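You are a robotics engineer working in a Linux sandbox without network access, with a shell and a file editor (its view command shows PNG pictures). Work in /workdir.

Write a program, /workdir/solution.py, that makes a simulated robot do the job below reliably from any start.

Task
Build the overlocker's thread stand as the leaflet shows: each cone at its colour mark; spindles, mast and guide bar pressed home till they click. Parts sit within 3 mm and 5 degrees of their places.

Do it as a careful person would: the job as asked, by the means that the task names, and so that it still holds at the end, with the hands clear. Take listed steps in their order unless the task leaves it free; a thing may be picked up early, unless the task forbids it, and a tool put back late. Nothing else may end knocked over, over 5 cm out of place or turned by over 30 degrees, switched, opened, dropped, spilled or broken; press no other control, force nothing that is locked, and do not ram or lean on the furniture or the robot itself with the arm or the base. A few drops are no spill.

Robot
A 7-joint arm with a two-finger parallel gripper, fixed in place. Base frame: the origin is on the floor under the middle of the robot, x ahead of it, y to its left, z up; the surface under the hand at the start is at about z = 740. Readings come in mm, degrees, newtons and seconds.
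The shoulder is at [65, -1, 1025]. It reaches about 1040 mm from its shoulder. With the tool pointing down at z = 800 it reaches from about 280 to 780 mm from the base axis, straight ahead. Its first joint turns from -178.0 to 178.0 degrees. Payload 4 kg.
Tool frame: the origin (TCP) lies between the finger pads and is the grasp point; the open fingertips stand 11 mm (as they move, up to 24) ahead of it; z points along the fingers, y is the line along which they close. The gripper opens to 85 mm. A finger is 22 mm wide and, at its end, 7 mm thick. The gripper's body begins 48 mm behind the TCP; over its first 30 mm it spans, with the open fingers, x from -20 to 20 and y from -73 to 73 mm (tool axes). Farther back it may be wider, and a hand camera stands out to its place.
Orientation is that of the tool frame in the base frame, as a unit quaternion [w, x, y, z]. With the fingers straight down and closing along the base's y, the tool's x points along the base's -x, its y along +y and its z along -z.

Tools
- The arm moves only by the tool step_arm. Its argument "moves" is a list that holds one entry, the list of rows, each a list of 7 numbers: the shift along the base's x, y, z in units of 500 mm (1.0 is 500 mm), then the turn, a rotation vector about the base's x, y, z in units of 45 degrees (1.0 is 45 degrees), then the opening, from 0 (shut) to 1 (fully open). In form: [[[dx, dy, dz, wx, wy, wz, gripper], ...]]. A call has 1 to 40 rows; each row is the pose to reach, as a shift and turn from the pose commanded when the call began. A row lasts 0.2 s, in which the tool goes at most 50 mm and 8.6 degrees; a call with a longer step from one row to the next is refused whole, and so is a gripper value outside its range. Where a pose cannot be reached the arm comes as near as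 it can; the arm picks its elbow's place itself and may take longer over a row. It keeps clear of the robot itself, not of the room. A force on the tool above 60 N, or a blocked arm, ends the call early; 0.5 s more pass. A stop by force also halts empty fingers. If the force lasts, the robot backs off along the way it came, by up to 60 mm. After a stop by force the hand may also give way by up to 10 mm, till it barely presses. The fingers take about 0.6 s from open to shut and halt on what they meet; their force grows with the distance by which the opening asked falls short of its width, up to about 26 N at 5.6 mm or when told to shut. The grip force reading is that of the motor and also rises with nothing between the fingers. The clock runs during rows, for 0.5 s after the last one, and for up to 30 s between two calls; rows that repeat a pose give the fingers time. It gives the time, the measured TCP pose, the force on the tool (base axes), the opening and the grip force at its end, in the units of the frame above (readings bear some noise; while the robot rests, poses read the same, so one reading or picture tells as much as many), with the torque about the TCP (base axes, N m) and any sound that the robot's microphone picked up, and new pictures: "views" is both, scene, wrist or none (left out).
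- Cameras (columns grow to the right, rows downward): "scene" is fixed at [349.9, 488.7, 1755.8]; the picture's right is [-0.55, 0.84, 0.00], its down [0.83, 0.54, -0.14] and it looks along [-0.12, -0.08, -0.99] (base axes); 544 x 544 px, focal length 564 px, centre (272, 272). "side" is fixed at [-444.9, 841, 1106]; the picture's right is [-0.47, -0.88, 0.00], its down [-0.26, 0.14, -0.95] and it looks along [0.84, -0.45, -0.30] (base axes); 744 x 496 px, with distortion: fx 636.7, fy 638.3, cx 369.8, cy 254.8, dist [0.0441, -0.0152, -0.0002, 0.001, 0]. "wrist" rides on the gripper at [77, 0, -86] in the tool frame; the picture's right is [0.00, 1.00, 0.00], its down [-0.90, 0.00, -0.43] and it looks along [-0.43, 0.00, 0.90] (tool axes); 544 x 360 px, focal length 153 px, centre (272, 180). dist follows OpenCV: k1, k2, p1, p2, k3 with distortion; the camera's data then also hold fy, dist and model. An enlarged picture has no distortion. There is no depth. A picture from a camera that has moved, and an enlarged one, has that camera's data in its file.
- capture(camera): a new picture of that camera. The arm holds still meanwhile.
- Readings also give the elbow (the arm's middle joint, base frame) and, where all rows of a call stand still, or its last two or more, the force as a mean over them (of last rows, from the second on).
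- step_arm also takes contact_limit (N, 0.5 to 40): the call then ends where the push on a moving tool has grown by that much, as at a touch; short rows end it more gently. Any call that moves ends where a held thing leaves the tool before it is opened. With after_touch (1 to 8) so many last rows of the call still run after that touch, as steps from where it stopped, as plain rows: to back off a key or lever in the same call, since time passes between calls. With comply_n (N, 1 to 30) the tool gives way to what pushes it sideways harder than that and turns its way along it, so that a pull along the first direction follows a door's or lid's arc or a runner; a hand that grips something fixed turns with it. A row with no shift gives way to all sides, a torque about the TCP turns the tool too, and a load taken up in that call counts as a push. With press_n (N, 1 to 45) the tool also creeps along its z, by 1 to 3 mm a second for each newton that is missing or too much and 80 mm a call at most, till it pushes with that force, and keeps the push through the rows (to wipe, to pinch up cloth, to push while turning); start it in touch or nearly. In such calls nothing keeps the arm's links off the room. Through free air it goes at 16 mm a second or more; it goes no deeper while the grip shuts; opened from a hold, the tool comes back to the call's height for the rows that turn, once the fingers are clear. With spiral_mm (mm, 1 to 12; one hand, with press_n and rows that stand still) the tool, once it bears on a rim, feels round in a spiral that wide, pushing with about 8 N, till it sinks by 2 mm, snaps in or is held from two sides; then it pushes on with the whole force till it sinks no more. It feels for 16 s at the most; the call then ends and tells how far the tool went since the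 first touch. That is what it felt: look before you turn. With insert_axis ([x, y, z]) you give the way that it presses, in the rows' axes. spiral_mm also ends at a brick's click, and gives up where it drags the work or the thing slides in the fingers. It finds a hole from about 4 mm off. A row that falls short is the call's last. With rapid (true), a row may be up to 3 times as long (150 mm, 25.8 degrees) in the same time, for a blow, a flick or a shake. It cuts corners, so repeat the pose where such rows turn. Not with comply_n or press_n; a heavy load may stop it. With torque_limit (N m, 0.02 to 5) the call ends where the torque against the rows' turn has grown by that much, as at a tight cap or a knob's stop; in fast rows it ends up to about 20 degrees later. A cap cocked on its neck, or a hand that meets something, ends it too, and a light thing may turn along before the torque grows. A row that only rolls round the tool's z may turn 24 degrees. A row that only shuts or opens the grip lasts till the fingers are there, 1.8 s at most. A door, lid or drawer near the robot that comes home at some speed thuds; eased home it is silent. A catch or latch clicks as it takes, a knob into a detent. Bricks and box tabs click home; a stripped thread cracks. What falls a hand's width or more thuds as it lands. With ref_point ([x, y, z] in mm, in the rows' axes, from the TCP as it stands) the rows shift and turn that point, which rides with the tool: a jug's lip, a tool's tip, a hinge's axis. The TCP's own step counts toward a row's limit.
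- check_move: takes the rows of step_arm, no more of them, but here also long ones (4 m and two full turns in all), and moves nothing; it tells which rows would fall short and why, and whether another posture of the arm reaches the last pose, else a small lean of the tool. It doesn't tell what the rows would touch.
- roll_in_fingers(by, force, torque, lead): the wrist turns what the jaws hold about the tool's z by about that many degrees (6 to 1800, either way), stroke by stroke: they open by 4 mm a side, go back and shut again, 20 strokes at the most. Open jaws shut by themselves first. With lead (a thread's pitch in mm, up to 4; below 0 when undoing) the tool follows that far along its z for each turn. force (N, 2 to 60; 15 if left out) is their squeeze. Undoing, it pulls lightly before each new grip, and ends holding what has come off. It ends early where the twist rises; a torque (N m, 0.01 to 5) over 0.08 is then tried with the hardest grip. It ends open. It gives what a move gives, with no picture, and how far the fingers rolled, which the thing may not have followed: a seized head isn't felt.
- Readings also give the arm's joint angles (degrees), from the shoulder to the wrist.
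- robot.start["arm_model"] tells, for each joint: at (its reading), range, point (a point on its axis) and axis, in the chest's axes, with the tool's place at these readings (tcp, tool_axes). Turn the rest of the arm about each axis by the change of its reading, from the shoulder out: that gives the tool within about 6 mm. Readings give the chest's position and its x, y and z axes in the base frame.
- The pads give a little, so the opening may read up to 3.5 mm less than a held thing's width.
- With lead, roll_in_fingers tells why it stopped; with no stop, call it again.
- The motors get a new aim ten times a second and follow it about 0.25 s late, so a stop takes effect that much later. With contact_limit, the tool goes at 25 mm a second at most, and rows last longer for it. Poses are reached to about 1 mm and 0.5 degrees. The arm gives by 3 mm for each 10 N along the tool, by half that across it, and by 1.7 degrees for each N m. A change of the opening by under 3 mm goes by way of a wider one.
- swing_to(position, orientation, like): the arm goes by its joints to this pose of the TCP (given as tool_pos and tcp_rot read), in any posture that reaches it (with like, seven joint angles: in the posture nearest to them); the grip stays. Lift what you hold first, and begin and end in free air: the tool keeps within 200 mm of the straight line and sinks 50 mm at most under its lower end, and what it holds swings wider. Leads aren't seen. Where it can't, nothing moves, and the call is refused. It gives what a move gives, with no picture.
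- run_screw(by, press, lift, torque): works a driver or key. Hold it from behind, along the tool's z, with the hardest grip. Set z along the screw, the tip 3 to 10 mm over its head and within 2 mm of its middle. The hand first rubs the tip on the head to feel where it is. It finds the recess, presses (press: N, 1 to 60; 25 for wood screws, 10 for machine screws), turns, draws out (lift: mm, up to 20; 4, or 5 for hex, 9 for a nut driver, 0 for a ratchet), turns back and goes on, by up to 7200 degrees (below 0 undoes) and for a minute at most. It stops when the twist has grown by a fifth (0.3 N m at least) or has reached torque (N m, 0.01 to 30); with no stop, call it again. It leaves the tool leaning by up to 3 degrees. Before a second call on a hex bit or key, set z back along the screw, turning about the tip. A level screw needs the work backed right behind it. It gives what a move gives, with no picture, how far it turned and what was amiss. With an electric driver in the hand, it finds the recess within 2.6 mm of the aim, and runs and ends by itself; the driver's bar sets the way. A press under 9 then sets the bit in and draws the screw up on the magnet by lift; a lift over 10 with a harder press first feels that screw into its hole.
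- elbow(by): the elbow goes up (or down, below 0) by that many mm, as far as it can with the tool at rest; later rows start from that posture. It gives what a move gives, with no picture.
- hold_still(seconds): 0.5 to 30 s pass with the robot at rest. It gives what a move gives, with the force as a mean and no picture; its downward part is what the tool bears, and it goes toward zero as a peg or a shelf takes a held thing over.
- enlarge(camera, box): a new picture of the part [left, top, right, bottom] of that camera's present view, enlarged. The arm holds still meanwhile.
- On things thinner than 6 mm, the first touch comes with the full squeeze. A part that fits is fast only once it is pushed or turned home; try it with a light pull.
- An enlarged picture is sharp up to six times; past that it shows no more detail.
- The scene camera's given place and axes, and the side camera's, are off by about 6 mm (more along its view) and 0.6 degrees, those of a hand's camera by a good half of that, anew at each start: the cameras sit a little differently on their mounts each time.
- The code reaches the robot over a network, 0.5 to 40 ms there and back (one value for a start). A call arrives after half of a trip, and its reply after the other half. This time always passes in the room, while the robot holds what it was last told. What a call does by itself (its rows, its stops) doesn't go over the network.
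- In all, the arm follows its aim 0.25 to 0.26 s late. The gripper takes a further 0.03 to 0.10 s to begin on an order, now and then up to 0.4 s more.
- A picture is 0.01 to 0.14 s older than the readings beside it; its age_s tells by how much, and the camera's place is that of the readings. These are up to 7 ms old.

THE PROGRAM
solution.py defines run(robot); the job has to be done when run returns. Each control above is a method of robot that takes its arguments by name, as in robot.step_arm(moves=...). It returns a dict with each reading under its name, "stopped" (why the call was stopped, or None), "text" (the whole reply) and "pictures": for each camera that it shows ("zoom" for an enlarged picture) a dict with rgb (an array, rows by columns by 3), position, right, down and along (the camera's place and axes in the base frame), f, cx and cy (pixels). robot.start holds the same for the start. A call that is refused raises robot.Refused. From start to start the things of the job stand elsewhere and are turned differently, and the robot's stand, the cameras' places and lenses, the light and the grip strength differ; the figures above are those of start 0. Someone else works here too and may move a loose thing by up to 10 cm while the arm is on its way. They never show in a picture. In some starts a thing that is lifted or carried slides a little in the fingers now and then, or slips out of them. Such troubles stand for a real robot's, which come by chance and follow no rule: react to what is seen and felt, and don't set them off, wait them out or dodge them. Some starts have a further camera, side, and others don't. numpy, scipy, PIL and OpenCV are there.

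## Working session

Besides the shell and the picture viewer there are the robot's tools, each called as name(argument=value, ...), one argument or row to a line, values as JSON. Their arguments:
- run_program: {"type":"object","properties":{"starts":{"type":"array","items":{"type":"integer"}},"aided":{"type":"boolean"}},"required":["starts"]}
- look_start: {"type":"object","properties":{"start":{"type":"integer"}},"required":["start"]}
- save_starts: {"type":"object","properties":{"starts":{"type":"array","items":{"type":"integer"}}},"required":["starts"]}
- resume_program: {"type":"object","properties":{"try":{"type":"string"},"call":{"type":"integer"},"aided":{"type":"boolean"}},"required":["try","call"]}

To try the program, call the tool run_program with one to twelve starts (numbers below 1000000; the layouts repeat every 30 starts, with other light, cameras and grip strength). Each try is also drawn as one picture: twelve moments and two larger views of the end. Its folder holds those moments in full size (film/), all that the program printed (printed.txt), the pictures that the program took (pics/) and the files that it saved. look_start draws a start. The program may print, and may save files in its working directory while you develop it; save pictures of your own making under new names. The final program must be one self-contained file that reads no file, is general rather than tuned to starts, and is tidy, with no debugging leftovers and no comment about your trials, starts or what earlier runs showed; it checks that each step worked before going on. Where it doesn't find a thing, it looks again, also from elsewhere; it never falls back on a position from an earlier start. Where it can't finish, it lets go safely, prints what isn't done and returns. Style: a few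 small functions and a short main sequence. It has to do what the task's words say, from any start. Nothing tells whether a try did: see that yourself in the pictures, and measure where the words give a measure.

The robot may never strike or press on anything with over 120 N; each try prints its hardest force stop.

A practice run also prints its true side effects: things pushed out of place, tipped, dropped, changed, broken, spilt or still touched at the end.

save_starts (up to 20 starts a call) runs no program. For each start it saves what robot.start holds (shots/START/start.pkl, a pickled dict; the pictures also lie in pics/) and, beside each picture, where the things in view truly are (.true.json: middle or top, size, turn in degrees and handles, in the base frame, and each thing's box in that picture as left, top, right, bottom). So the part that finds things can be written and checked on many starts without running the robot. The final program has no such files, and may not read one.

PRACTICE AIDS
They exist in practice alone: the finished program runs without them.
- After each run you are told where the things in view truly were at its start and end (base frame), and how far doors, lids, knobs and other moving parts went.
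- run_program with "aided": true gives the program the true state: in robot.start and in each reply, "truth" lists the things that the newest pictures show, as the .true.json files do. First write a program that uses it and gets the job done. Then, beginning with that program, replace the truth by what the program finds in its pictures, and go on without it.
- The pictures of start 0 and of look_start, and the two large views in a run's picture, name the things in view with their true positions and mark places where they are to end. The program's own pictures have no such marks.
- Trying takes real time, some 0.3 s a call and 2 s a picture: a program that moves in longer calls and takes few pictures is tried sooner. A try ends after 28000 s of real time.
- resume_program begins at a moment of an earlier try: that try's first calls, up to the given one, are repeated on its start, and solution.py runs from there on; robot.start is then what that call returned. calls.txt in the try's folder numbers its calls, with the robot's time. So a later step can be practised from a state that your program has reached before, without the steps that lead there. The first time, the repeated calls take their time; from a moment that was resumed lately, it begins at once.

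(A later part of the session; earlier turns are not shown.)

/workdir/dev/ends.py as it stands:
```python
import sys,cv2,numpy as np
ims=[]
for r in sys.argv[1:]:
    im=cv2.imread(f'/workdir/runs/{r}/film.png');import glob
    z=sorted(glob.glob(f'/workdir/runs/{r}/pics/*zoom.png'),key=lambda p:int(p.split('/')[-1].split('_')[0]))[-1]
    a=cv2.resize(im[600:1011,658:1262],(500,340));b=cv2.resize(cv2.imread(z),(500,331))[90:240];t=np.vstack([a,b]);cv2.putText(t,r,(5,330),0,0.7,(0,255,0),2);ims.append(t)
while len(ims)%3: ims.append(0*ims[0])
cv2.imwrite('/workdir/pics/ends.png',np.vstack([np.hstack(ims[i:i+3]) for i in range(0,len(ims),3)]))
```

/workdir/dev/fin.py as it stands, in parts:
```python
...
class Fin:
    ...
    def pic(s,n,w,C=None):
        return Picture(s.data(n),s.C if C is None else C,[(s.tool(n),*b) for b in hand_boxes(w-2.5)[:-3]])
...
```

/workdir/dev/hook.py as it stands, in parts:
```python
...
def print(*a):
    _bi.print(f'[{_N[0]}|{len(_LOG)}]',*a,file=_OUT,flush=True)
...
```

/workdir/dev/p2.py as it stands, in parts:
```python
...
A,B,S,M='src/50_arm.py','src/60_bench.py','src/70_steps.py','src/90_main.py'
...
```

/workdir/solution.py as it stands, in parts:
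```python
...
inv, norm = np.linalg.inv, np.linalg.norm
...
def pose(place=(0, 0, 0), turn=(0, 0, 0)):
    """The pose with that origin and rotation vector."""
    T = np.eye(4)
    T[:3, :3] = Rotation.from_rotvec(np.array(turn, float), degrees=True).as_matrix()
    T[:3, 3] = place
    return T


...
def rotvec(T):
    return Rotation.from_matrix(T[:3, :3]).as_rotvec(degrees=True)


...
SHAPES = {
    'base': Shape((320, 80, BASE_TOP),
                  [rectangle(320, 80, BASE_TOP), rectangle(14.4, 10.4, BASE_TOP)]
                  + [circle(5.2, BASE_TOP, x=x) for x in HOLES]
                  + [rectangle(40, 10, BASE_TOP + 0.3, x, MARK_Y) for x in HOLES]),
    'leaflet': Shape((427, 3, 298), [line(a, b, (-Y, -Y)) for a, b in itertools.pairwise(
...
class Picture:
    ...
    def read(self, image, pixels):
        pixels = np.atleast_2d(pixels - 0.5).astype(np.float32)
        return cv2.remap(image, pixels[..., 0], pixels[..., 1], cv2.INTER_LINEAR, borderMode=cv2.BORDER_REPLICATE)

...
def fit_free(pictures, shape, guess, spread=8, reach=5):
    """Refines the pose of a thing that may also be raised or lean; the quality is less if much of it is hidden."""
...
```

run_program(
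  starts=[118,130,92,93,94,97,98,99,101,114,125,126],
)

```text
start 118: the program ran to its end; ended at 855 s after 614 calls; force stops 0; side effects: none; picture: runs/058_start118/film.png
truly, at the start (base frame, mm): thread stand base middle [321.0, 470.0, 752.0], turned -39.0 degrees; felt pad middle [-53.0, 570.0, 744.0], turned -136.0 degrees; cone adapter middle [178.0, 479.0, 757.0], turned 135.0 degrees; yellow thread cone middle [479.0, 203.0, 794.0], turned 136.0 degrees; felt pad middle [22.0, 468.0, 744.0], turned 97.0 degrees; cone adapter middle [229.0, 429.0, 757.0], turned 135.0 degrees; red thread cone middle [189.0, 763.0, 794.0], turned -177.0 degrees; felt pad middle [75.0, 576.0, 744.0], turned 148.0 degrees; cone adapter middle [280.0, 378.0, 757.0], turned 135.0 degrees; black thread cone middle [161.0, 609.0, 794.0], turned -31.0 degrees; felt pad middle [97.0, 679.0, 744.0], turned 166.0 degrees; cone adapter middle [84.0, 410.0, 757.0], turned 152.0 degrees; white thread cone middle [463.0, 300.0, 794.0], turned 117.0 degrees; spindle middle [344.0, 187.0, 781.0], turned 135.0 degrees; spindle middle [378.0, 221.0, 781.0], turned 135.0 degrees; spindle middle [378.0, 153.0, 781.0], turned 135.0 degrees
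truly, at the end (base frame, mm): thread stand base middle [321.0, 470.0, 752.0], turned -39.0 degrees; felt pad middle [224.0, 549.0, 768.0], turned -143.0 degrees; cone adapter middle [282.0, 501.0, 789.0], turned 111.0 degrees; yellow thread cone middle [225.0, 548.0, 826.0], turned 160.0 degrees; felt pad middle [359.0, 438.0, 768.0], turned 67.0 degrees; cone adapter middle [224.0, 548.0, 789.0], turned 133.0 degrees; red thread cone middle [283.0, 500.0, 826.0], turned -132.0 degrees; felt pad middle [283.0, 502.0, 768.0], turned 141.0 degrees; cone adapter middle [360.0, 439.0, 789.0], turned 125.0 degrees; black thread cone middle [361.0, 439.0, 826.0], turned -76.0 degrees; felt pad middle [417.0, 392.0, 768.0], turned 171.0 degrees; cone adapter middle [417.0, 392.0, 789.0], turned 175.0 degrees; white thread cone middle [416.0, 393.0, 826.0], turned 131.0 degrees; spindle middle [360.0, 438.0, 789.0], turned -148.0 degrees; spindle middle [225.0, 548.0, 789.0], turned 151.0 degrees; spindle middle [417.0, 391.0, 789.0], turned -141.0 degrees
Trying again: the bar is no longer where it was.
The thread stand is built.

start 130: the program ran to its end; ended at 872 s after 646 calls; force stops 0; side effects: none; picture: runs/058_start130/film.png
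truly, at the start (base frame, mm): thread stand base middle [430.0, 575.0, 752.0], turned -47.0 degrees; felt pad middle [78.0, 655.0, 744.0], turned -53.0 degrees; cone adapter middle [230.0, 634.0, 757.0], turned -87.0 degrees; yellow thread cone middle [628.0, 356.0, 794.0], turned -114.0 degrees; felt pad middle [165.0, 577.0, 744.0], turned -36.0 degrees; cone adapter middle [372.0, 503.0, 757.0], turned 144.0 degrees; red thread cone middle [193.0, 790.0, 794.0], turned 134.0 degrees; felt pad middle [135.0, 735.0, 744.0], turned 106.0 degrees; cone adapter middle [508.0, 374.0, 757.0], turned -120.0 degrees; black thread cone middle [270.0, 741.0, 794.0], turned -140.0 degrees; felt pad middle [272.0, 859.0, 744.0], turned 114.0 degrees; cone adapter middle [299.0, 588.0, 757.0], turned 31.0 degrees; white thread cone middle [592.0, 442.0, 794.0], turned 138.0 degrees; spindle middle [450.0, 293.0, 781.0], turned 135.0 degrees; spindle middle [484.0, 327.0, 781.0], turned 135.0 degrees; spindle middle [484.0, 260.0, 781.0], turned 135.0 degrees
truly, at the end (base frame, mm): thread stand base middle [430.0, 575.0, 752.0], turned -47.0 degrees; felt pad middle [395.0, 612.0, 768.0], turned -69.0 degrees; cone adapter middle [464.0, 539.0, 789.0], turned -117.0 degrees; yellow thread cone middle [345.0, 665.0, 826.0], turned -103.0 degrees; felt pad middle [344.0, 665.0, 768.0], turned -87.0 degrees; cone adapter middle [344.0, 665.0, 789.0], turned 127.0 degrees; red thread cone middle [397.0, 611.0, 826.0], turned 85.0 degrees; felt pad middle [463.0, 539.0, 768.0], turned 50.0 degrees; cone adapter middle [396.0, 611.0, 789.0], turned -116.0 degrees; black thread cone middle [464.0, 539.0, 826.0], turned 173.0 degrees; felt pad middle [515.0, 485.0, 768.0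], turned 140.0 degrees; cone adapter middle [515.0, 485.0, 789.0], turned 5.0 degrees; white thread cone middle [515.0, 485.0, 826.0], turned 141.0 degrees; spindle middle [464.0, 539.0, 789.0], turned 140.0 degrees; spindle middle [345.0, 665.0, 789.0], turned 140.0 degrees; spindle middle [515.0, 485.0, 789.0], turned 146.0 degrees
The thread stand is built.

start 92: the program ran to its end; ended at 849 s after 624 calls; force stops 0; side effects: none; picture: runs/058_start92/film.png
truly, at the start (base frame, mm): thread stand base middle [717.0, 152.0, 752.0], turned -94.0 degrees; felt pad middle [517.0, 463.0, 744.0], turned 99.0 degrees; cone adapter middle [629.0, 312.0, 757.0], turned 79.0 degrees; yellow thread cone middle [677.0, -139.0, 794.0], turned 101.0 degrees; felt pad middle [819.0, 431.0, 744.0], turned -160.0 degrees; cone adapter middle [611.0, 217.0, 757.0], turned 75.0 degrees; red thread cone middle [704.0, 454.0, 794.0], turned 122.0 degrees; felt pad middle [596.0, 404.0, 744.0], turned 89.0 degrees; cone adapter middle [630.0, -51.0, 757.0], turned -65.0 degrees; black thread cone middle [676.0, 376.0, 794.0], turned 90.0 degrees; felt pad middle [505.0, 373.0, 744.0], turned 16.0 degrees; cone adapter middle [596.0, 130.0, 757.0], turned -82.0 degrees; white thread cone middle [747.0, -84.0, 794.0], turned 90.0 degrees; spindle middle [526.0, -61.0, 781.0], turned 90.0 degrees; spindle middle [574.0, -61.0, 781.0], turned 90.0 degrees; spindle middle [526.0, -109.0, 781.0], turned 90.0 degrees
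truly, at the end (base frame, mm): thread stand base middle [717.0, 152.0, 752.0], turned -94.0 degrees; felt pad middle [725.0, 275.0, 768.0], turned 35.0 degrees; cone adapter middle [713.0, 103.0, 789.0], turned 46.0 degrees; yellow thread cone middle [724.0, 276.0, 826.0], turned 109.0 degrees; felt pad middle [708.0, 28.0, 768.0], turned -131.0 degrees; cone adapter middle [725.0, 276.0, 789.0], turned 49.0 degrees; red thread cone middle [719.0, 201.0, 826.0], turned 70.0 degrees; felt pad middle [720.0, 202.0, 768.0], turned 78.0 degrees; cone adapter middle [719.0, 202.0, 789.0], turned -65.0 degrees; black thread cone middle [713.0, 103.0, 826.0], turned 54.0 degrees; felt pad middle [713.0, 103.0, 768.0], turned -58.0 degrees; cone adapter middle [708.0, 29.0, 789.0], turned -100.0 degrees; white thread cone middle [709.0, 29.0, 826.0], turned 124.0 degrees; spindle middle [725.0, 276.0, 789.0], turned 94.0 degrees; spindle middle [720.0, 202.0, 789.0], turned 93.0 degrees; spindle middle [708.0, 29.0, 789.0], turned 99.0 degrees
The thread stand is built.

start 93: the program ran to its end; ended at 803 s after 596 calls; force stops 0; side effects: none; picture: runs/058_start93/film.png
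truly, at the start (base frame, mm): thread stand base middle [607.0, 149.0, 752.0], turned -94.0 degrees; felt pad middle [432.0, 444.0, 744.0], turned 118.0 degrees; cone adapter middle [513.0, 426.0, 757.0], turned -133.0 degrees; yellow thread cone middle [535.0, -125.0, 794.0], turned 43.0 degrees; felt pad middle [390.0, 335.0, 744.0], turned -153.0 degrees; cone adapter middle [514.0, 192.0, 757.0], turned -35.0 degrees; red thread cone middle [605.0, 452.0, 794.0], turned 90.0 degrees; felt pad middle [501.0, 276.0, 744.0], turned 88.0 degrees; cone adapter middle [441.0, -22.0, 757.0], turned 178.0 degrees; black thread cone middle [610.0, 372.0, 794.0], turned -2.0 degrees; felt pad middle [725.0, 449.0, 744.0], turned 161.0 degrees; cone adapter middle [515.0, 93.0, 757.0], turned 131.0 degrees; white thread cone middle [618.0, -73.0, 794.0], turned 84.0 degrees; spindle middle [426.0, -61.0, 781.0], turned 90.0 degrees; spindle middle [474.0, -61.0, 781.0], turned 90.0 degrees; spindle middle [426.0, -109.0, 781.0], turned 90.0 degrees
truly, at the end (base frame, mm): thread stand base middle [607.0, 149.0, 752.0], turned -94.0 degrees; felt pad middle [616.0, 273.0, 768.0], turned 109.0 degrees; cone adapter middle [616.0, 274.0, 789.0], turned 180.0 degrees; yellow thread cone middle [616.0, 274.0, 826.0], turned 55.0 degrees; felt pad middle [605.0, 100.0, 768.0], turned -171.0 degrees; cone adapter middle [604.0, 100.0, 789.0], turned -63.0 degrees; red thread cone middle [611.0, 199.0, 826.0], turned -5.0 degrees; felt pad middle [610.0, 200.0, 768.0], turned 113.0 degrees; cone adapter middle [600.0, 26.0, 789.0], turned -92.0 degrees; black thread cone middle [604.0, 101.0, 826.0], turned -40.0 degrees; felt pad middle [599.0, 26.0, 768.0], turned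 -148.0 degrees; cone adapter middle [611.0, 199.0, 789.0], turned 115.0 degrees; white thread cone middle [600.0, 26.0, 826.0], turned 103.0 degrees; spindle middle [599.0, 26.0, 789.0], turned 95.0 degrees; spindle middle [616.0, 273.0, 789.0], turned 94.0 degrees; spindle middle [604.0, 99.0, 789.0], turned 147.0 degrees
The thread stand is built.

start 94: the program ran to its end; ended at 794 s after 589 calls; force stops 0; side effects: none; picture: runs/058_start94/film.png
truly, at the start (base frame, mm): thread stand base middle [676.0, 142.0, 752.0], turned -88.0 degrees; felt pad middle [444.0, 378.0, 744.0], turned -177.0 degrees; cone adapter middle [561.0, 261.0, 757.0], turned 40.0 degrees; yellow thread cone middle [713.0, -172.0, 794.0], turned 1.0 degrees; felt pad middle [779.0, 459.0, 744.0], turned -116.0 degrees; cone adapter middle [556.0, 77.0, 757.0], turned -129.0 degrees; red thread cone middle [662.0, 448.0, 794.0], turned 150.0 degrees; felt pad middle [570.0, 442.0, 744.0], turned 94.0 degrees; cone adapter middle [451.0, 15.0, 757.0], turned 69.0 degrees; black thread cone middle [675.0, 365.0, 794.0], turned 101.0 degrees; felt pad middle [586.0, 367.0, 744.0], turned 86.0 degrees; cone adapter middle [593.0, 6.0, 757.0], turned -103.0 degrees; white thread cone middle [658.0, -88.0, 794.0], turned -54.0 degrees; spindle middle [476.0, -61.0, 781.0], turned 90.0 degrees; spindle middle [524.0, -61.0, 781.0], turned 90.0 degrees; spindle middle [476.0, -109.0, 781.0], turned 90.0 degrees
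truly, at the end (base frame, mm): thread stand base middle [676.0, 142.0, 752.0], turned -88.0 degrees; felt pad middle [672.0, 265.0, 768.0], turned -175.0 degrees; cone adapter middle [671.0, 266.0, 789.0], turned 14.0 degrees; yellow thread cone middle [671.0, 266.0, 826.0], turned 2.0 degrees; felt pad middle [680.0, 18.0, 768.0], turned 176.0 degrees; cone adapter middle [677.0, 92.0, 789.0], turned -106.0 degrees; red thread cone middle [675.0, 191.0, 826.0], turned 84.0 degrees; felt pad middle [674.0, 192.0, 768.0], turned 70.0 degrees; cone adapter middle [679.0, 18.0, 789.0], turned 115.0 degrees; black thread cone middle [677.0, 92.0, 826.0], turned 58.0 degrees; felt pad middle [677.0, 92.0, 768.0], turned 38.0 degrees; cone adapter middle [674.0, 191.0, 789.0], turned -102.0 degrees; white thread cone middle [679.0, 18.0, 826.0], turned -43.0 degrees; spindle middle [677.0, 92.0, 789.0], turned 100.0 degrees; spindle middle [672.0, 266.0, 789.0], turned 99.0 degrees; spindle middle [679.0, 18.0, 789.0], turned 136.0 degrees
The thread stand is built.

start 97: the program ran to its end; ended at 1085 s after 691 calls; force stops 0; side effects: none; picture: runs/058_start97/film.png
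truly, at the start (base frame, mm): thread stand base middle [449.0, 571.0, 752.0], turned -47.0 degrees; felt pad middle [87.0, 629.0, 744.0], turned 78.0 degrees; cone adapter middle [303.0, 574.0, 757.0], turned 130.0 degrees; yellow thread cone middle [595.0, 332.0, 794.0], turned -126.0 degrees; felt pad middle [174.0, 579.0, 744.0], turned 111.0 degrees; cone adapter middle [413.0, 456.0, 757.0], turned 106.0 degrees; red thread cone middle [246.0, 737.0, 794.0], turned 156.0 degrees; felt pad middle [160.0, 682.0, 744.0], turned 128.0 degrees; cone adapter middle [421.0, 252.0, 757.0], turned -10.0 degrees; black thread cone middle [319.0, 812.0, 794.0], turned -135.0 degrees; felt pad middle [250.0, 620.0, 744.0], turned 141.0 degrees; cone adapter middle [481.0, 381.0, 757.0], turned -109.0 degrees; white thread cone middle [609.0, 432.0, 794.0], turned 154.0 degrees; spindle middle [486.0, 258.0, 781.0], turned 135.0 degrees; spindle middle [520.0, 292.0, 781.0], turned 135.0 degrees; spindle middle [520.0, 224.0, 781.0], turned 135.0 degrees
truly, at the end (base frame, mm): thread stand base middle [449.0, 571.0, 752.0], turned -47.0 degrees; felt pad middle [484.0, 535.0, 768.0], turned 36.0 degrees; cone adapter middle [484.0, 534.0, 789.0], turned 110.0 degrees; yellow thread cone middle [365.0, 663.0, 826.0], turned -124.0 degrees; felt pad middle [416.0, 608.0, 768.0], turned 107.0 degrees; cone adapter middle [365.0, 662.0, 789.0], turned 92.0 degrees; red thread cone middle [415.0, 607.0, 826.0], turned 122.0 degrees; felt pad middle [366.0, 662.0, 768.0], turned 74.0 degrees; cone adapter middle [534.0, 481.0, 789.0], turned 23.0 degrees; black thread cone middle [482.0, 533.0, 826.0], turned -177.0 degrees; felt pad middle [534.0, 480.0, 768.0],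 turned 51.0 degrees; cone adapter middle [415.0, 608.0, 789.0], turned -100.0 degrees; white thread cone middle [534.0, 481.0, 826.0], turned 158.0 degrees; spindle middle [483.0, 534.0, 789.0], turned 146.0 degrees; spindle middle [365.0, 662.0, 789.0], turned 145.0 degrees; spindle middle [534.0, 480.0, 789.0], turned 151.0 degrees
Trying again: the fingers are empty.
Trying again: the hand has no room to take the mast.
The thread stand is built.

start 98: the program ran to its end; ended at 761 s after 577 calls; force stops 0; side effects: none; picture: runs/058_start98/film.png
truly, at the start (base frame, mm): thread stand base middle [399.0, 479.0, 752.0], turned -42.0 degrees; felt pad middle [31.0, 556.0, 744.0], turned 174.0 degrees; cone adapter middle [243.0, 496.0, 757.0], turned 135.0 degrees; yellow thread cone middle [533.0, 224.0, 794.0], turned 139.0 degrees; felt pad middle [118.0, 498.0, 744.0], turned 160.0 degrees; cone adapter middle [303.0, 434.0, 757.0], turned 107.0 degrees; red thread cone middle [161.0, 669.0, 794.0], turned 111.0 degrees; felt pad middle [105.0, 601.0, 744.0], turned -123.0 degrees; cone adapter middle [363.0, 380.0, 757.0], turned 111.0 degrees; black thread cone middle [251.0, 632.0, 794.0], turned -116.0 degrees; felt pad middle [198.0, 576.0, 744.0], turned 138.0 degrees; cone adapter middle [489.0, 282.0, 757.0], turned 22.0 degrees; white thread cone middle [573.0, 323.0, 794.0], turned 180.0 degrees; spindle middle [415.0, 187.0, 781.0], turned 135.0 degrees; spindle middle [449.0, 221.0, 781.0], turned 135.0 degrees; spindle middle [449.0, 153.0, 781.0], turned 135.0 degrees
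truly, at the end (base frame, mm): thread stand base middle [399.0, 479.0, 752.0], turned -42.0 degrees; felt pad middle [307.0, 563.0, 768.0], turned 173.0 degrees; cone adapter middle [307.0, 562.0, 789.0], turned 114.0 degrees; yellow thread cone middle [308.0, 563.0, 826.0], turned 161.0 degrees; felt pad middle [492.0, 396.0, 768.0], turned -160.0 degrees; cone adapter middle [362.0, 512.0, 789.0], turned 95.0 degrees; red thread cone middle [362.0, 512.0, 826.0], turned 108.0 degrees; felt pad middle [361.0, 513.0, 768.0], turned -131.0 degrees; cone adapter middle [436.0, 446.0, 789.0], turned 107.0 degrees; black thread cone middle [437.0, 446.0, 826.0], turned -141.0 degrees; felt pad middle [436.0, 446.0, 768.0], turned 63.0 degrees; cone adapter middle [492.0, 396.0, 789.0], turned 83.0 degrees; white thread cone middle [492.0, 397.0, 826.0], turned -150.0 degrees; spindle middle [436.0, 446.0, 789.0], turned 154.0 degrees; spindle middle [307.0, 562.0, 789.0], turned 153.0 degrees; spindle middle [491.0, 397.0, 789.0], turned 161.0 degrees
The thread stand is built.

start 99: the program ran to its end; ended at 787 s after 588 calls; force stops 0; side effects: none; picture: runs/058_start99/film.png
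truly, at the start (base frame, mm): thread stand base middle [318.0, 547.0, 752.0], turned -44.0 degrees; felt pad middle [-20.0, 607.0, 744.0], turned 151.0 degrees; cone adapter middle [192.0, 543.0, 757.0], turned -47.0 degrees; yellow thread cone middle [456.0, 327.0, 794.0], turned -41.0 degrees; felt pad middle [26.0, 524.0, 744.0], turned 58.0 degrees; cone adapter middle [221.0, 484.0, 757.0], turned 125.0 degrees; red thread cone middle [216.0, 766.0, 794.0], turned -147.0 degrees; felt pad middle [51.0, 672.0, 744.0], turned 138.0 degrees; cone adapter middle [295.0, 453.0, 757.0], turned 143.0 degrees; black thread cone middle [135.0, 704.0, 794.0], turned -92.0 degrees; felt pad middle [107.0, 622.0, 744.0], turned 135.0 degrees; cone adapter middle [332.0, 376.0, 757.0], turned -92.0 degrees; white thread cone middle [497.0, 393.0, 794.0], turned 118.0 degrees; spindle middle [344.0, 258.0, 781.0], turned 135.0 degrees; spindle middle [378.0, 292.0, 781.0], turned 135.0 degrees; spindle middle [378.0, 224.0, 781.0], turned 135.0 degrees
truly, at the end (base frame, mm): thread stand base middle [318.0, 547.0, 752.0], turned -44.0 degrees; felt pad middle [282.0, 581.0, 768.0], turned 130.0 degrees; cone adapter middle [229.0, 632.0, 789.0], turned -77.0 degrees; yellow thread cone middle [228.0, 633.0, 826.0], turned -34.0 degrees; felt pad middle [354.0, 513.0, 768.0], turned -5.0 degrees; cone adapter middle [407.0, 461.0, 789.0], turned 101.0 degrees; red thread cone middle [282.0, 582.0, 826.0], turned -164.0 degrees; felt pad middle [408.0, 461.0, 768.0], turned 111.0 degrees; cone adapter middle [282.0, 581.0, 789.0], turned 126.0 degrees; black thread cone middle [353.0, 513.0, 826.0], turned -130.0 degrees; felt pad middle [229.0, 633.0, 768.0],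 turned 80.0 degrees; cone adapter middle [353.0, 512.0, 789.0], turned -99.0 degrees; white thread cone middle [406.0, 462.0, 826.0], turned 137.0 degrees; spindle middle [229.0, 633.0, 789.0], turned 140.0 degrees; spindle middle [354.0, 512.0, 789.0], turned 139.0 degrees; spindle middle [282.0, 582.0, 789.0], turned 146.0 degrees
Trying again: the fingers are empty.
The thread stand is built.

start 101: the program ran to its end; ended at 745 s after 564 calls; force stops 0; side effects: none; picture: runs/058_start101/film.png
truly, at the start (base frame, mm): thread stand base middle [309.0, 566.0, 752.0], turned -46.0 degrees; felt pad middle [-49.0, 629.0, 744.0], turned -80.0 degrees; cone adapter middle [172.0, 552.0, 757.0], turned 170.0 degrees; yellow thread cone middle [438.0, 341.0, 794.0], turned 145.0 degrees; felt pad middle [17.0, 548.0, 744.0], turned 138.0 degrees; cone adapter middle [237.0, 503.0, 757.0], turned 129.0 degrees; red thread cone middle [102.0, 783.0, 794.0], turned 167.0 degrees; felt pad middle [38.0, 725.0, 744.0], turned -115.0 degrees; cone adapter middle [479.0, 402.0, 757.0], turned 100.0 degrees; black thread cone middle [185.0, 814.0, 794.0], turned 34.0 degrees; felt pad middle [93.0, 652.0, 744.0], turned -11.0 degrees; cone adapter middle [582.0, 382.0, 757.0], turned -12.0 degrees; white thread cone middle [338.0, 392.0, 794.0], turned 126.0 degrees; spindle middle [344.0, 258.0, 781.0], turned 135.0 degrees; spindle middle [378.0, 292.0, 781.0], turned 135.0 degrees; spindle middle [378.0, 224.0, 781.0], turned 135.0 degrees
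truly, at the end (base frame, mm): thread stand base middle [309.0, 566.0, 752.0], turned -46.0 degrees; felt pad middle [275.0, 602.0, 768.0], turned -106.0 degrees; cone adapter middle [275.0, 602.0, 789.0], turned 136.0 degrees; yellow thread cone middle [223.0, 655.0, 826.0], turned 148.0 degrees; felt pad middle [223.0, 655.0, 768.0], turned 72.0 degrees; cone adapter middle [223.0, 655.0, 789.0], turned 126.0 degrees; red thread cone middle [275.0, 602.0, 826.0], turned 139.0 degrees; felt pad middle [396.0, 478.0, 768.0], turned -118.0 degrees; cone adapter middle [396.0, 478.0, 789.0], turned -125.0 degrees; black thread cone middle [346.0, 530.0, 826.0], turned -1.0 degrees; felt pad middle [344.0, 531.0, 768.0], turned -70.0 degrees; cone adapter middle [345.0, 531.0, 789.0], turned -3.0 degrees; white thread cone middle [397.0, 479.0, 826.0], turned 115.0 degrees; spindle middle [344.0, 530.0, 789.0], turned 152.0 degrees; spindle middle [223.0, 655.0, 789.0], turned 137.0 degrees; spindle middle [396.0, 478.0, 789.0], turned 144.0 degrees
The thread stand is built.

start 114: the program ran to its end; ended at 766 s after 582 calls; force stops 0; side effects: none; picture: runs/058_start114/film.png
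truly, at the start (base frame, mm): thread stand base middle [354.0, 502.0, 752.0], turned -45.0 degrees; felt pad middle [18.0, 572.0, 744.0], turned -127.0 degrees; cone adapter middle [209.0, 655.0, 757.0], turned -99.0 degrees; yellow thread cone middle [571.0, 294.0, 794.0], turned -34.0 degrees; felt pad middle [55.0, 488.0, 744.0], turned 119.0 degrees; cone adapter middle [271.0, 467.0, 757.0], turned 134.0 degrees; red thread cone middle [146.0, 698.0, 794.0], turned 148.0 degrees; felt pad middle [79.0, 639.0, 744.0], turned 153.0 degrees; cone adapter middle [222.0, 511.0, 757.0], turned 159.0 degrees; black thread cone middle [237.0, 792.0, 794.0], turned 116.0 degrees; felt pad middle [158.0, 604.0, 744.0], turned 130.0 degrees; cone adapter middle [371.0, 359.0, 757.0], turned 147.0 degrees; white thread cone middle [512.0, 349.0, 794.0], turned 146.0 degrees; spindle middle [380.0, 223.0, 781.0], turned 135.0 degrees; spindle middle [414.0, 257.0, 781.0], turned 135.0 degrees; spindle middle [414.0, 189.0, 781.0], turned 135.0 degrees
truly, at the end (base frame, mm): thread stand base middle [354.0, 502.0, 752.0], turned -45.0 degrees; felt pad middle [266.0, 590.0, 768.0], turned 169.0 degrees; cone adapter middle [388.0, 466.0, 789.0], turned -146.0 degrees; yellow thread cone middle [266.0, 589.0, 826.0], turned -50.0 degrees; felt pad middle [442.0, 414.0, 768.0], turned 71.0 degrees; cone adapter middle [266.0, 590.0, 789.0], turned 99.0 degrees; red thread cone middle [318.0, 537.0, 826.0], turned 110.0 degrees; felt pad middle [318.0, 538.0, 768.0], turned 140.0 degrees; cone adapter middle [318.0, 538.0, 789.0], turned 131.0 degrees; black thread cone middle [388.0, 466.0, 826.0], turned 53.0 degrees; felt pad middle [389.0, 467.0, 768.0], turned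 108.0 degrees; cone adapter middle [441.0, 414.0, 789.0], turned 143.0 degrees; white thread cone middle [441.0, 414.0, 826.0], turned 153.0 degrees; spindle middle [266.0, 590.0, 789.0], turned 145.0 degrees; spindle middle [318.0, 537.0, 789.0], turned 143.0 degrees; spindle middle [441.0, 414.0, 789.0], turned 151.0 degrees
The thread stand is built.

start 125: the program ran to its end; ended at 802 s after 571 calls; force stops 0; side effects: none; picture: runs/058_start125/film.png
truly, at the start (base frame, mm): thread stand base middle [340.0, 473.0, 752.0], turned -44.0 degrees; felt pad middle [162.0, 502.0, 744.0], turned 72.0 degrees; cone adapter middle [77.0, 546.0, 757.0], turned -43.0 degrees; yellow thread cone middle [476.0, 224.0, 794.0], turned 31.0 degrees; felt pad middle [32.0, 477.0, 744.0], turned 163.0 degrees; cone adapter middle [370.0, 320.0, 757.0], turned -36.0 degrees; red thread cone middle [45.0, 617.0, 794.0], turned 161.0 degrees; felt pad middle [-47.0, 541.0, 744.0], turned 23.0 degrees; cone adapter middle [593.0, 357.0, 757.0], turned -176.0 degrees; black thread cone middle [176.0, 626.0, 794.0], turned 131.0 degrees; felt pad middle [199.0, 736.0, 744.0], turned -136.0 degrees; cone adapter middle [370.0, 90.0, 757.0], turned -174.0 degrees; white thread cone middle [502.0, 321.0, 794.0], turned -106.0 degrees; spindle middle [344.0, 187.0, 781.0], turned 135.0 degrees; spindle middle [378.0, 221.0, 781.0], turned 135.0 degrees; spindle middle [378.0, 153.0, 781.0], turned 135.0 degrees
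truly, at the end (base frame, mm): thread stand base middle [340.0, 473.0, 752.0], turned -44.0 degrees; felt pad middle [303.0, 508.0, 768.0], turned 100.0 degrees; cone adapter middle [250.0, 559.0, 789.0], turned -85.0 degrees; yellow thread cone middle [250.0, 560.0, 826.0], turned 49.0 degrees; felt pad middle [377.0, 438.0, 768.0], turned 145.0 degrees; cone adapter middle [304.0, 507.0, 789.0], turned -21.0 degrees; red thread cone middle [304.0, 507.0, 826.0], turned 146.0 degrees; felt pad middle [251.0, 559.0, 768.0], turned 14.0 degrees; cone adapter middle [430.0, 387.0, 789.0], turned 180.0 degrees; black thread cone middle [376.0, 438.0, 826.0], turned 97.0 degrees; felt pad middle [430.0, 388.0, 768.0], turned -49.0 degrees; cone adapter middle [376.0, 438.0, 789.0], turned -56.0 degrees; white thread cone middle [430.0, 386.0, 826.0], turned -66.0 degrees; spindle middle [376.0, 438.0, 789.0], turned -152.0 degrees; spindle middle [250.0, 559.0, 789.0], turned 147.0 degrees; spindle middle [429.0, 387.0, 789.0], turned -145.0 degrees
The thread stand is built.

start 126: the program ran to its end; ended at 797 s after 576 calls; force stops 0; side effects: none; picture: runs/058_start126/film.png
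truly, at the start (base frame, mm): thread stand base middle [292.0, 509.0, 752.0], turned -44.0 degrees; felt pad middle [-30.0, 606.0, 744.0], turned -144.0 degrees; cone adapter middle [156.0, 522.0, 757.0], turned 139.0 degrees; yellow thread cone middle [442.0, 273.0, 794.0], turned 133.0 degrees; felt pad middle [22.0, 482.0, 744.0], turned 137.0 degrees; cone adapter middle [284.0, 373.0, 757.0], turned 170.0 degrees; red thread cone middle [23.0, 683.0, 794.0], turned 19.0 degrees; felt pad middle [139.0, 773.0, 744.0], turned -57.0 degrees; cone adapter middle [563.0, 389.0, 757.0], turned 89.0 degrees; black thread cone middle [113.0, 650.0, 794.0], turned 142.0 degrees; felt pad middle [75.0, 574.0, 744.0], turned -115.0 degrees; cone adapter middle [331.0, 108.0, 757.0], turned -22.0 degrees; white thread cone middle [446.0, 370.0, 794.0], turned 133.0 degrees; spindle middle [309.0, 223.0, 781.0], turned 135.0 degrees; spindle middle [343.0, 257.0, 781.0], turned 135.0 degrees; spindle middle [343.0, 189.0, 781.0], turned 135.0 degrees
truly, at the end (base frame, mm): thread stand base middle [292.0, 509.0, 752.0], turned -44.0 degrees; felt pad middle [257.0, 545.0, 768.0], turned -167.0 degrees; cone adapter middle [203.0, 595.0, 789.0], turned 105.0 degrees; yellow thread cone middle [203.0, 596.0, 826.0], turned 144.0 degrees; felt pad middle [328.0, 474.0, 768.0], turned 29.0 degrees; cone adapter middle [256.0, 544.0, 789.0], turned 165.0 degrees; red thread cone middle [256.0, 544.0, 826.0], turned -13.0 degrees; felt pad middle [380.0, 422.0, 768.0], turned -112.0 degrees; cone adapter middle [380.0, 422.0, 789.0], turned 111.0 degrees; black thread cone middle [329.0, 474.0, 826.0], turned 87.0 degrees; felt pad middle [204.0, 596.0, 768.0], turned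 171.0 degrees; cone adapter middle [327.0, 474.0, 789.0], turned 91.0 degrees; white thread cone middle [380.0, 423.0, 826.0], turned 135.0 degrees; spindle middle [328.0, 474.0, 789.0], turned -162.0 degrees; spindle middle [203.0, 595.0, 789.0], turned 153.0 degrees; spindle middle [381.0, 422.0, 789.0], turned 148.0 degrees
Trying again: the adapter is no longer where it was.
The thread stand is built.
```

```bash
cd /workdir; cp solution.py dev/solution_058.py; python3 dev/ends.py $(for s in 118 130 92 93 94 97 98 99 101 114 125 126; do echo 058_start$s; done)
```

```text
(no output)
```

View /workdir/pics/ends.png

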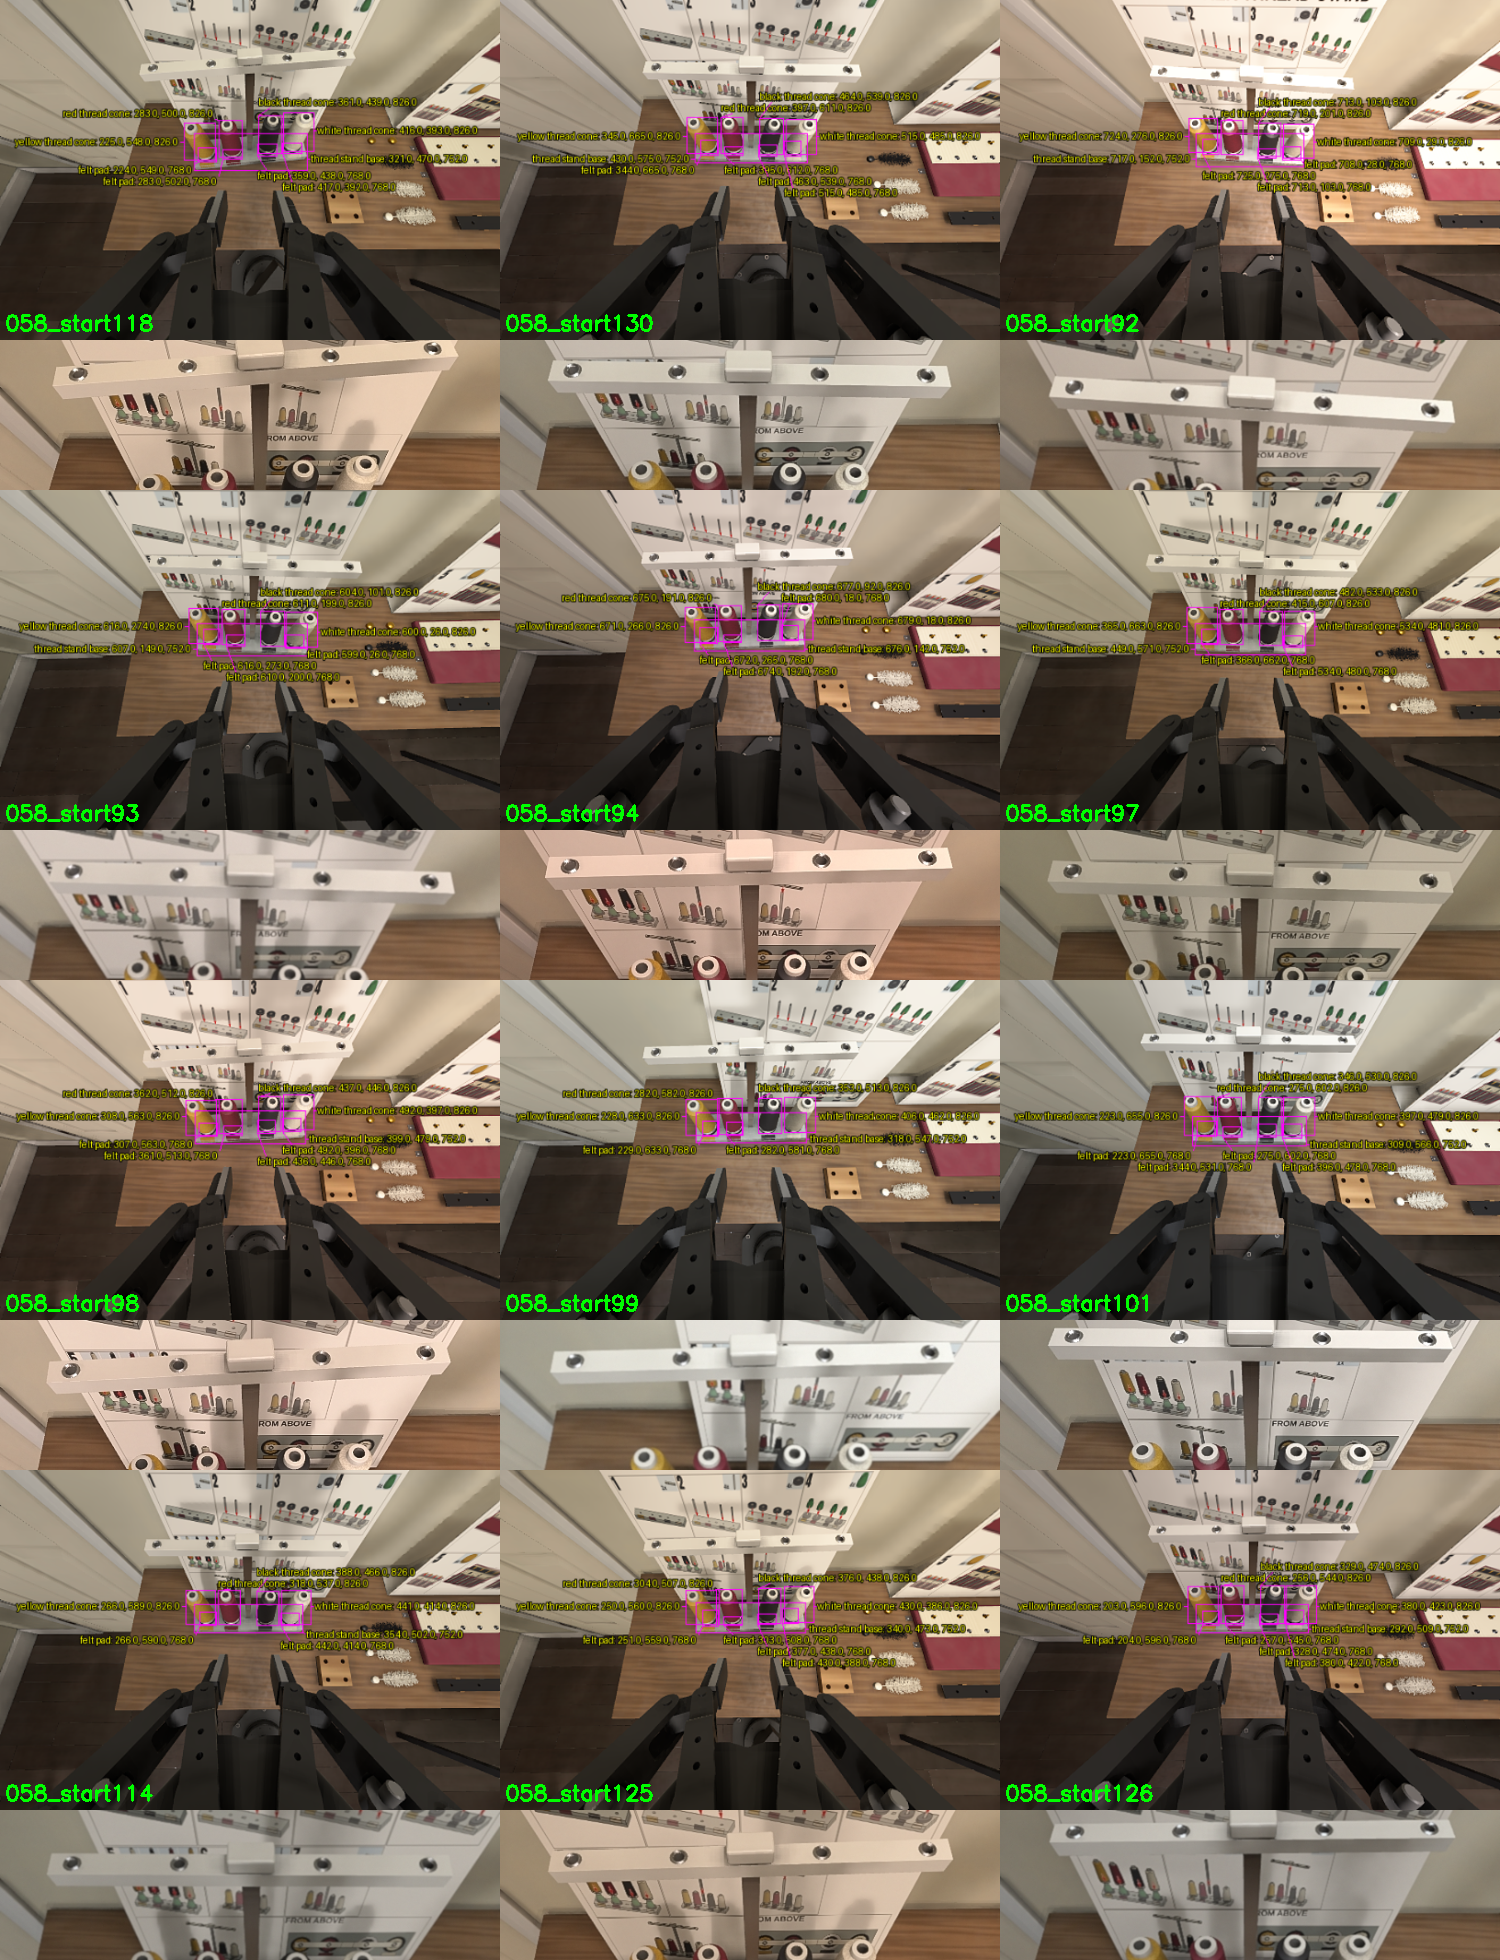

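save_starts(
  starts=[118,130,92,93,94,97,98,99,101,114,125,126],
)

```text
shots/118: start.pkl, pics/000_scene.true.json, pics/000_wrist.true.json, pics/000_side.true.json
shots/130: start.pkl, pics/000_scene.true.json, pics/000_wrist.true.json, pics/000_side.true.json
shots/92: start.pkl, pics/000_scene.true.json, pics/000_wrist.true.json, pics/000_side.true.json
shots/93: start.pkl, pics/000_scene.true.json, pics/000_wrist.true.json, pics/000_side.true.json
shots/94: start.pkl, pics/000_scene.true.json, pics/000_wrist.true.json, pics/000_side.true.json
shots/97: start.pkl, pics/000_scene.true.json, pics/000_wrist.true.json, pics/000_side.true.json
shots/98: start.pkl, pics/000_scene.true.json, pics/000_wrist.true.json, pics/000_side.true.json
shots/99: start.pkl, pics/000_scene.true.json, pics/000_wrist.true.json, pics/000_side.true.json
shots/101: start.pkl, pics/000_scene.true.json, pics/000_wrist.true.json, pics/000_side.true.json
shots/114: start.pkl, pics/000_scene.true.json, pics/000_wrist.true.json, pics/000_side.true.json
shots/125: start.pkl, pics/000_scene.true.json, pics/000_wrist.true.json, pics/000_side.true.json
shots/126: start.pkl, pics/000_scene.true.json, pics/000_wrist.true.json, pics/000_side.true.json
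```

```bash
cd /workdir/dev; cat > t67.py <<'E'
from fin import *
from multiprocessing import Pool
import sys
def one(st):
    F=Fin(f'{sys.argv[1]}_start{st}',st); p=F.pic(F.ns[-1],85)
    place,q=max((fit_free([p],SHAPES['bar'],F.B@pose((0,0,z)),6,4) for z in (248,252,256,260)),key=lambda r:r[1]); off=inv(F.B@pose(252*Z))@place
    return f'{st} bar off {off[:3,3]} turn {rotvec(off)} q {q:.2f}'
with Pool(4) as P_: print('\n'.join(P_.map(one,map(int,sys.argv[2:]))))
E
python3 t67.py 058 118 130 92 93 94 97 98 99 101 114 125 126; cd ..; grep -n -i -E "dbg|open\(|truth|start [0-9]|trial|earlier run|TODO" solution.py; grep -n "print(" solution.py; python3 - <<'E'
import ast,re
s=open('/workdir/solution.py').read(); t=ast.parse(s)
fs=[n for n in ast.walk(t) if isinstance(n,ast.FunctionDef)]
print(len(fs),sorted(((n.end_lineno-n.lineno+1,n.name) for n in fs),reverse=True)[:8])
print('unused',[n.name for n in fs if len(re.findall(r'\b'+n.name+r'\b',s))<2])
print([x.id for n in t.body if isinstance(n,ast.Assign) for x in ast.walk(n.targets[0]) if isinstance(x,ast.Name) and len(re.findall(r'\b'+x.id+r'\b',s))<2])
E
```

```text
118 bar off [0.21 0.15 0.33] turn [0.49 0.05 0.14] q 0.81
130 bar off [ 0.95  0.19 -0.02] turn [ 0.19  0.19 -0.04] q 0.86
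92 bar off [0.22 0.22 0.16] turn [ 0.93  0.1  -0.32] q 0.85
93 bar off [ 0.07 -0.45  0.33] turn [ 0.56 -0.    0.33] q 0.76
94 bar off [-0.04  0.38  0.32] turn [ 0.25  0.02 -0.34] q 0.85
97 bar off [-0.15  0.13  0.06] turn [0.27 0.07 0.02] q 0.86
98 bar off [0.04 0.17 0.11] turn [0.2  0.08 0.15] q 0.84
99 bar off [-0.46  0.47  0.06] turn [ 0.96 -0.05  0.11] q 0.83
101 bar off [0.04 0.36 0.67] turn [0.59 0.06 0.25] q 0.86
114 bar off [0.35 0.39 0.4 ] turn [ 0.38  0.15 -0.09] q 0.75
125 bar off [-0.    0.26 -0.  ] turn [ 0.26  0.03 -0.02] q 0.83
126 bar off [-0.04  0.68 -0.18] turn [ 0.58 -0.06  0.13] q 0.82
1812:            print(f'Trying again: {trouble}.')
1868:        print('The thread stand is built.')
1873:        print(f'Stopped: {trouble}. Not done:', left or 'the last check')
196 [(41, 'insert'), (36, 'fit'), (34, 'find'), (29, 'set_up'), (28, 'propose'), (25, 'seat'), (24, 'plan_room'), (21, 'plan_drag')]
unused []
[]
```

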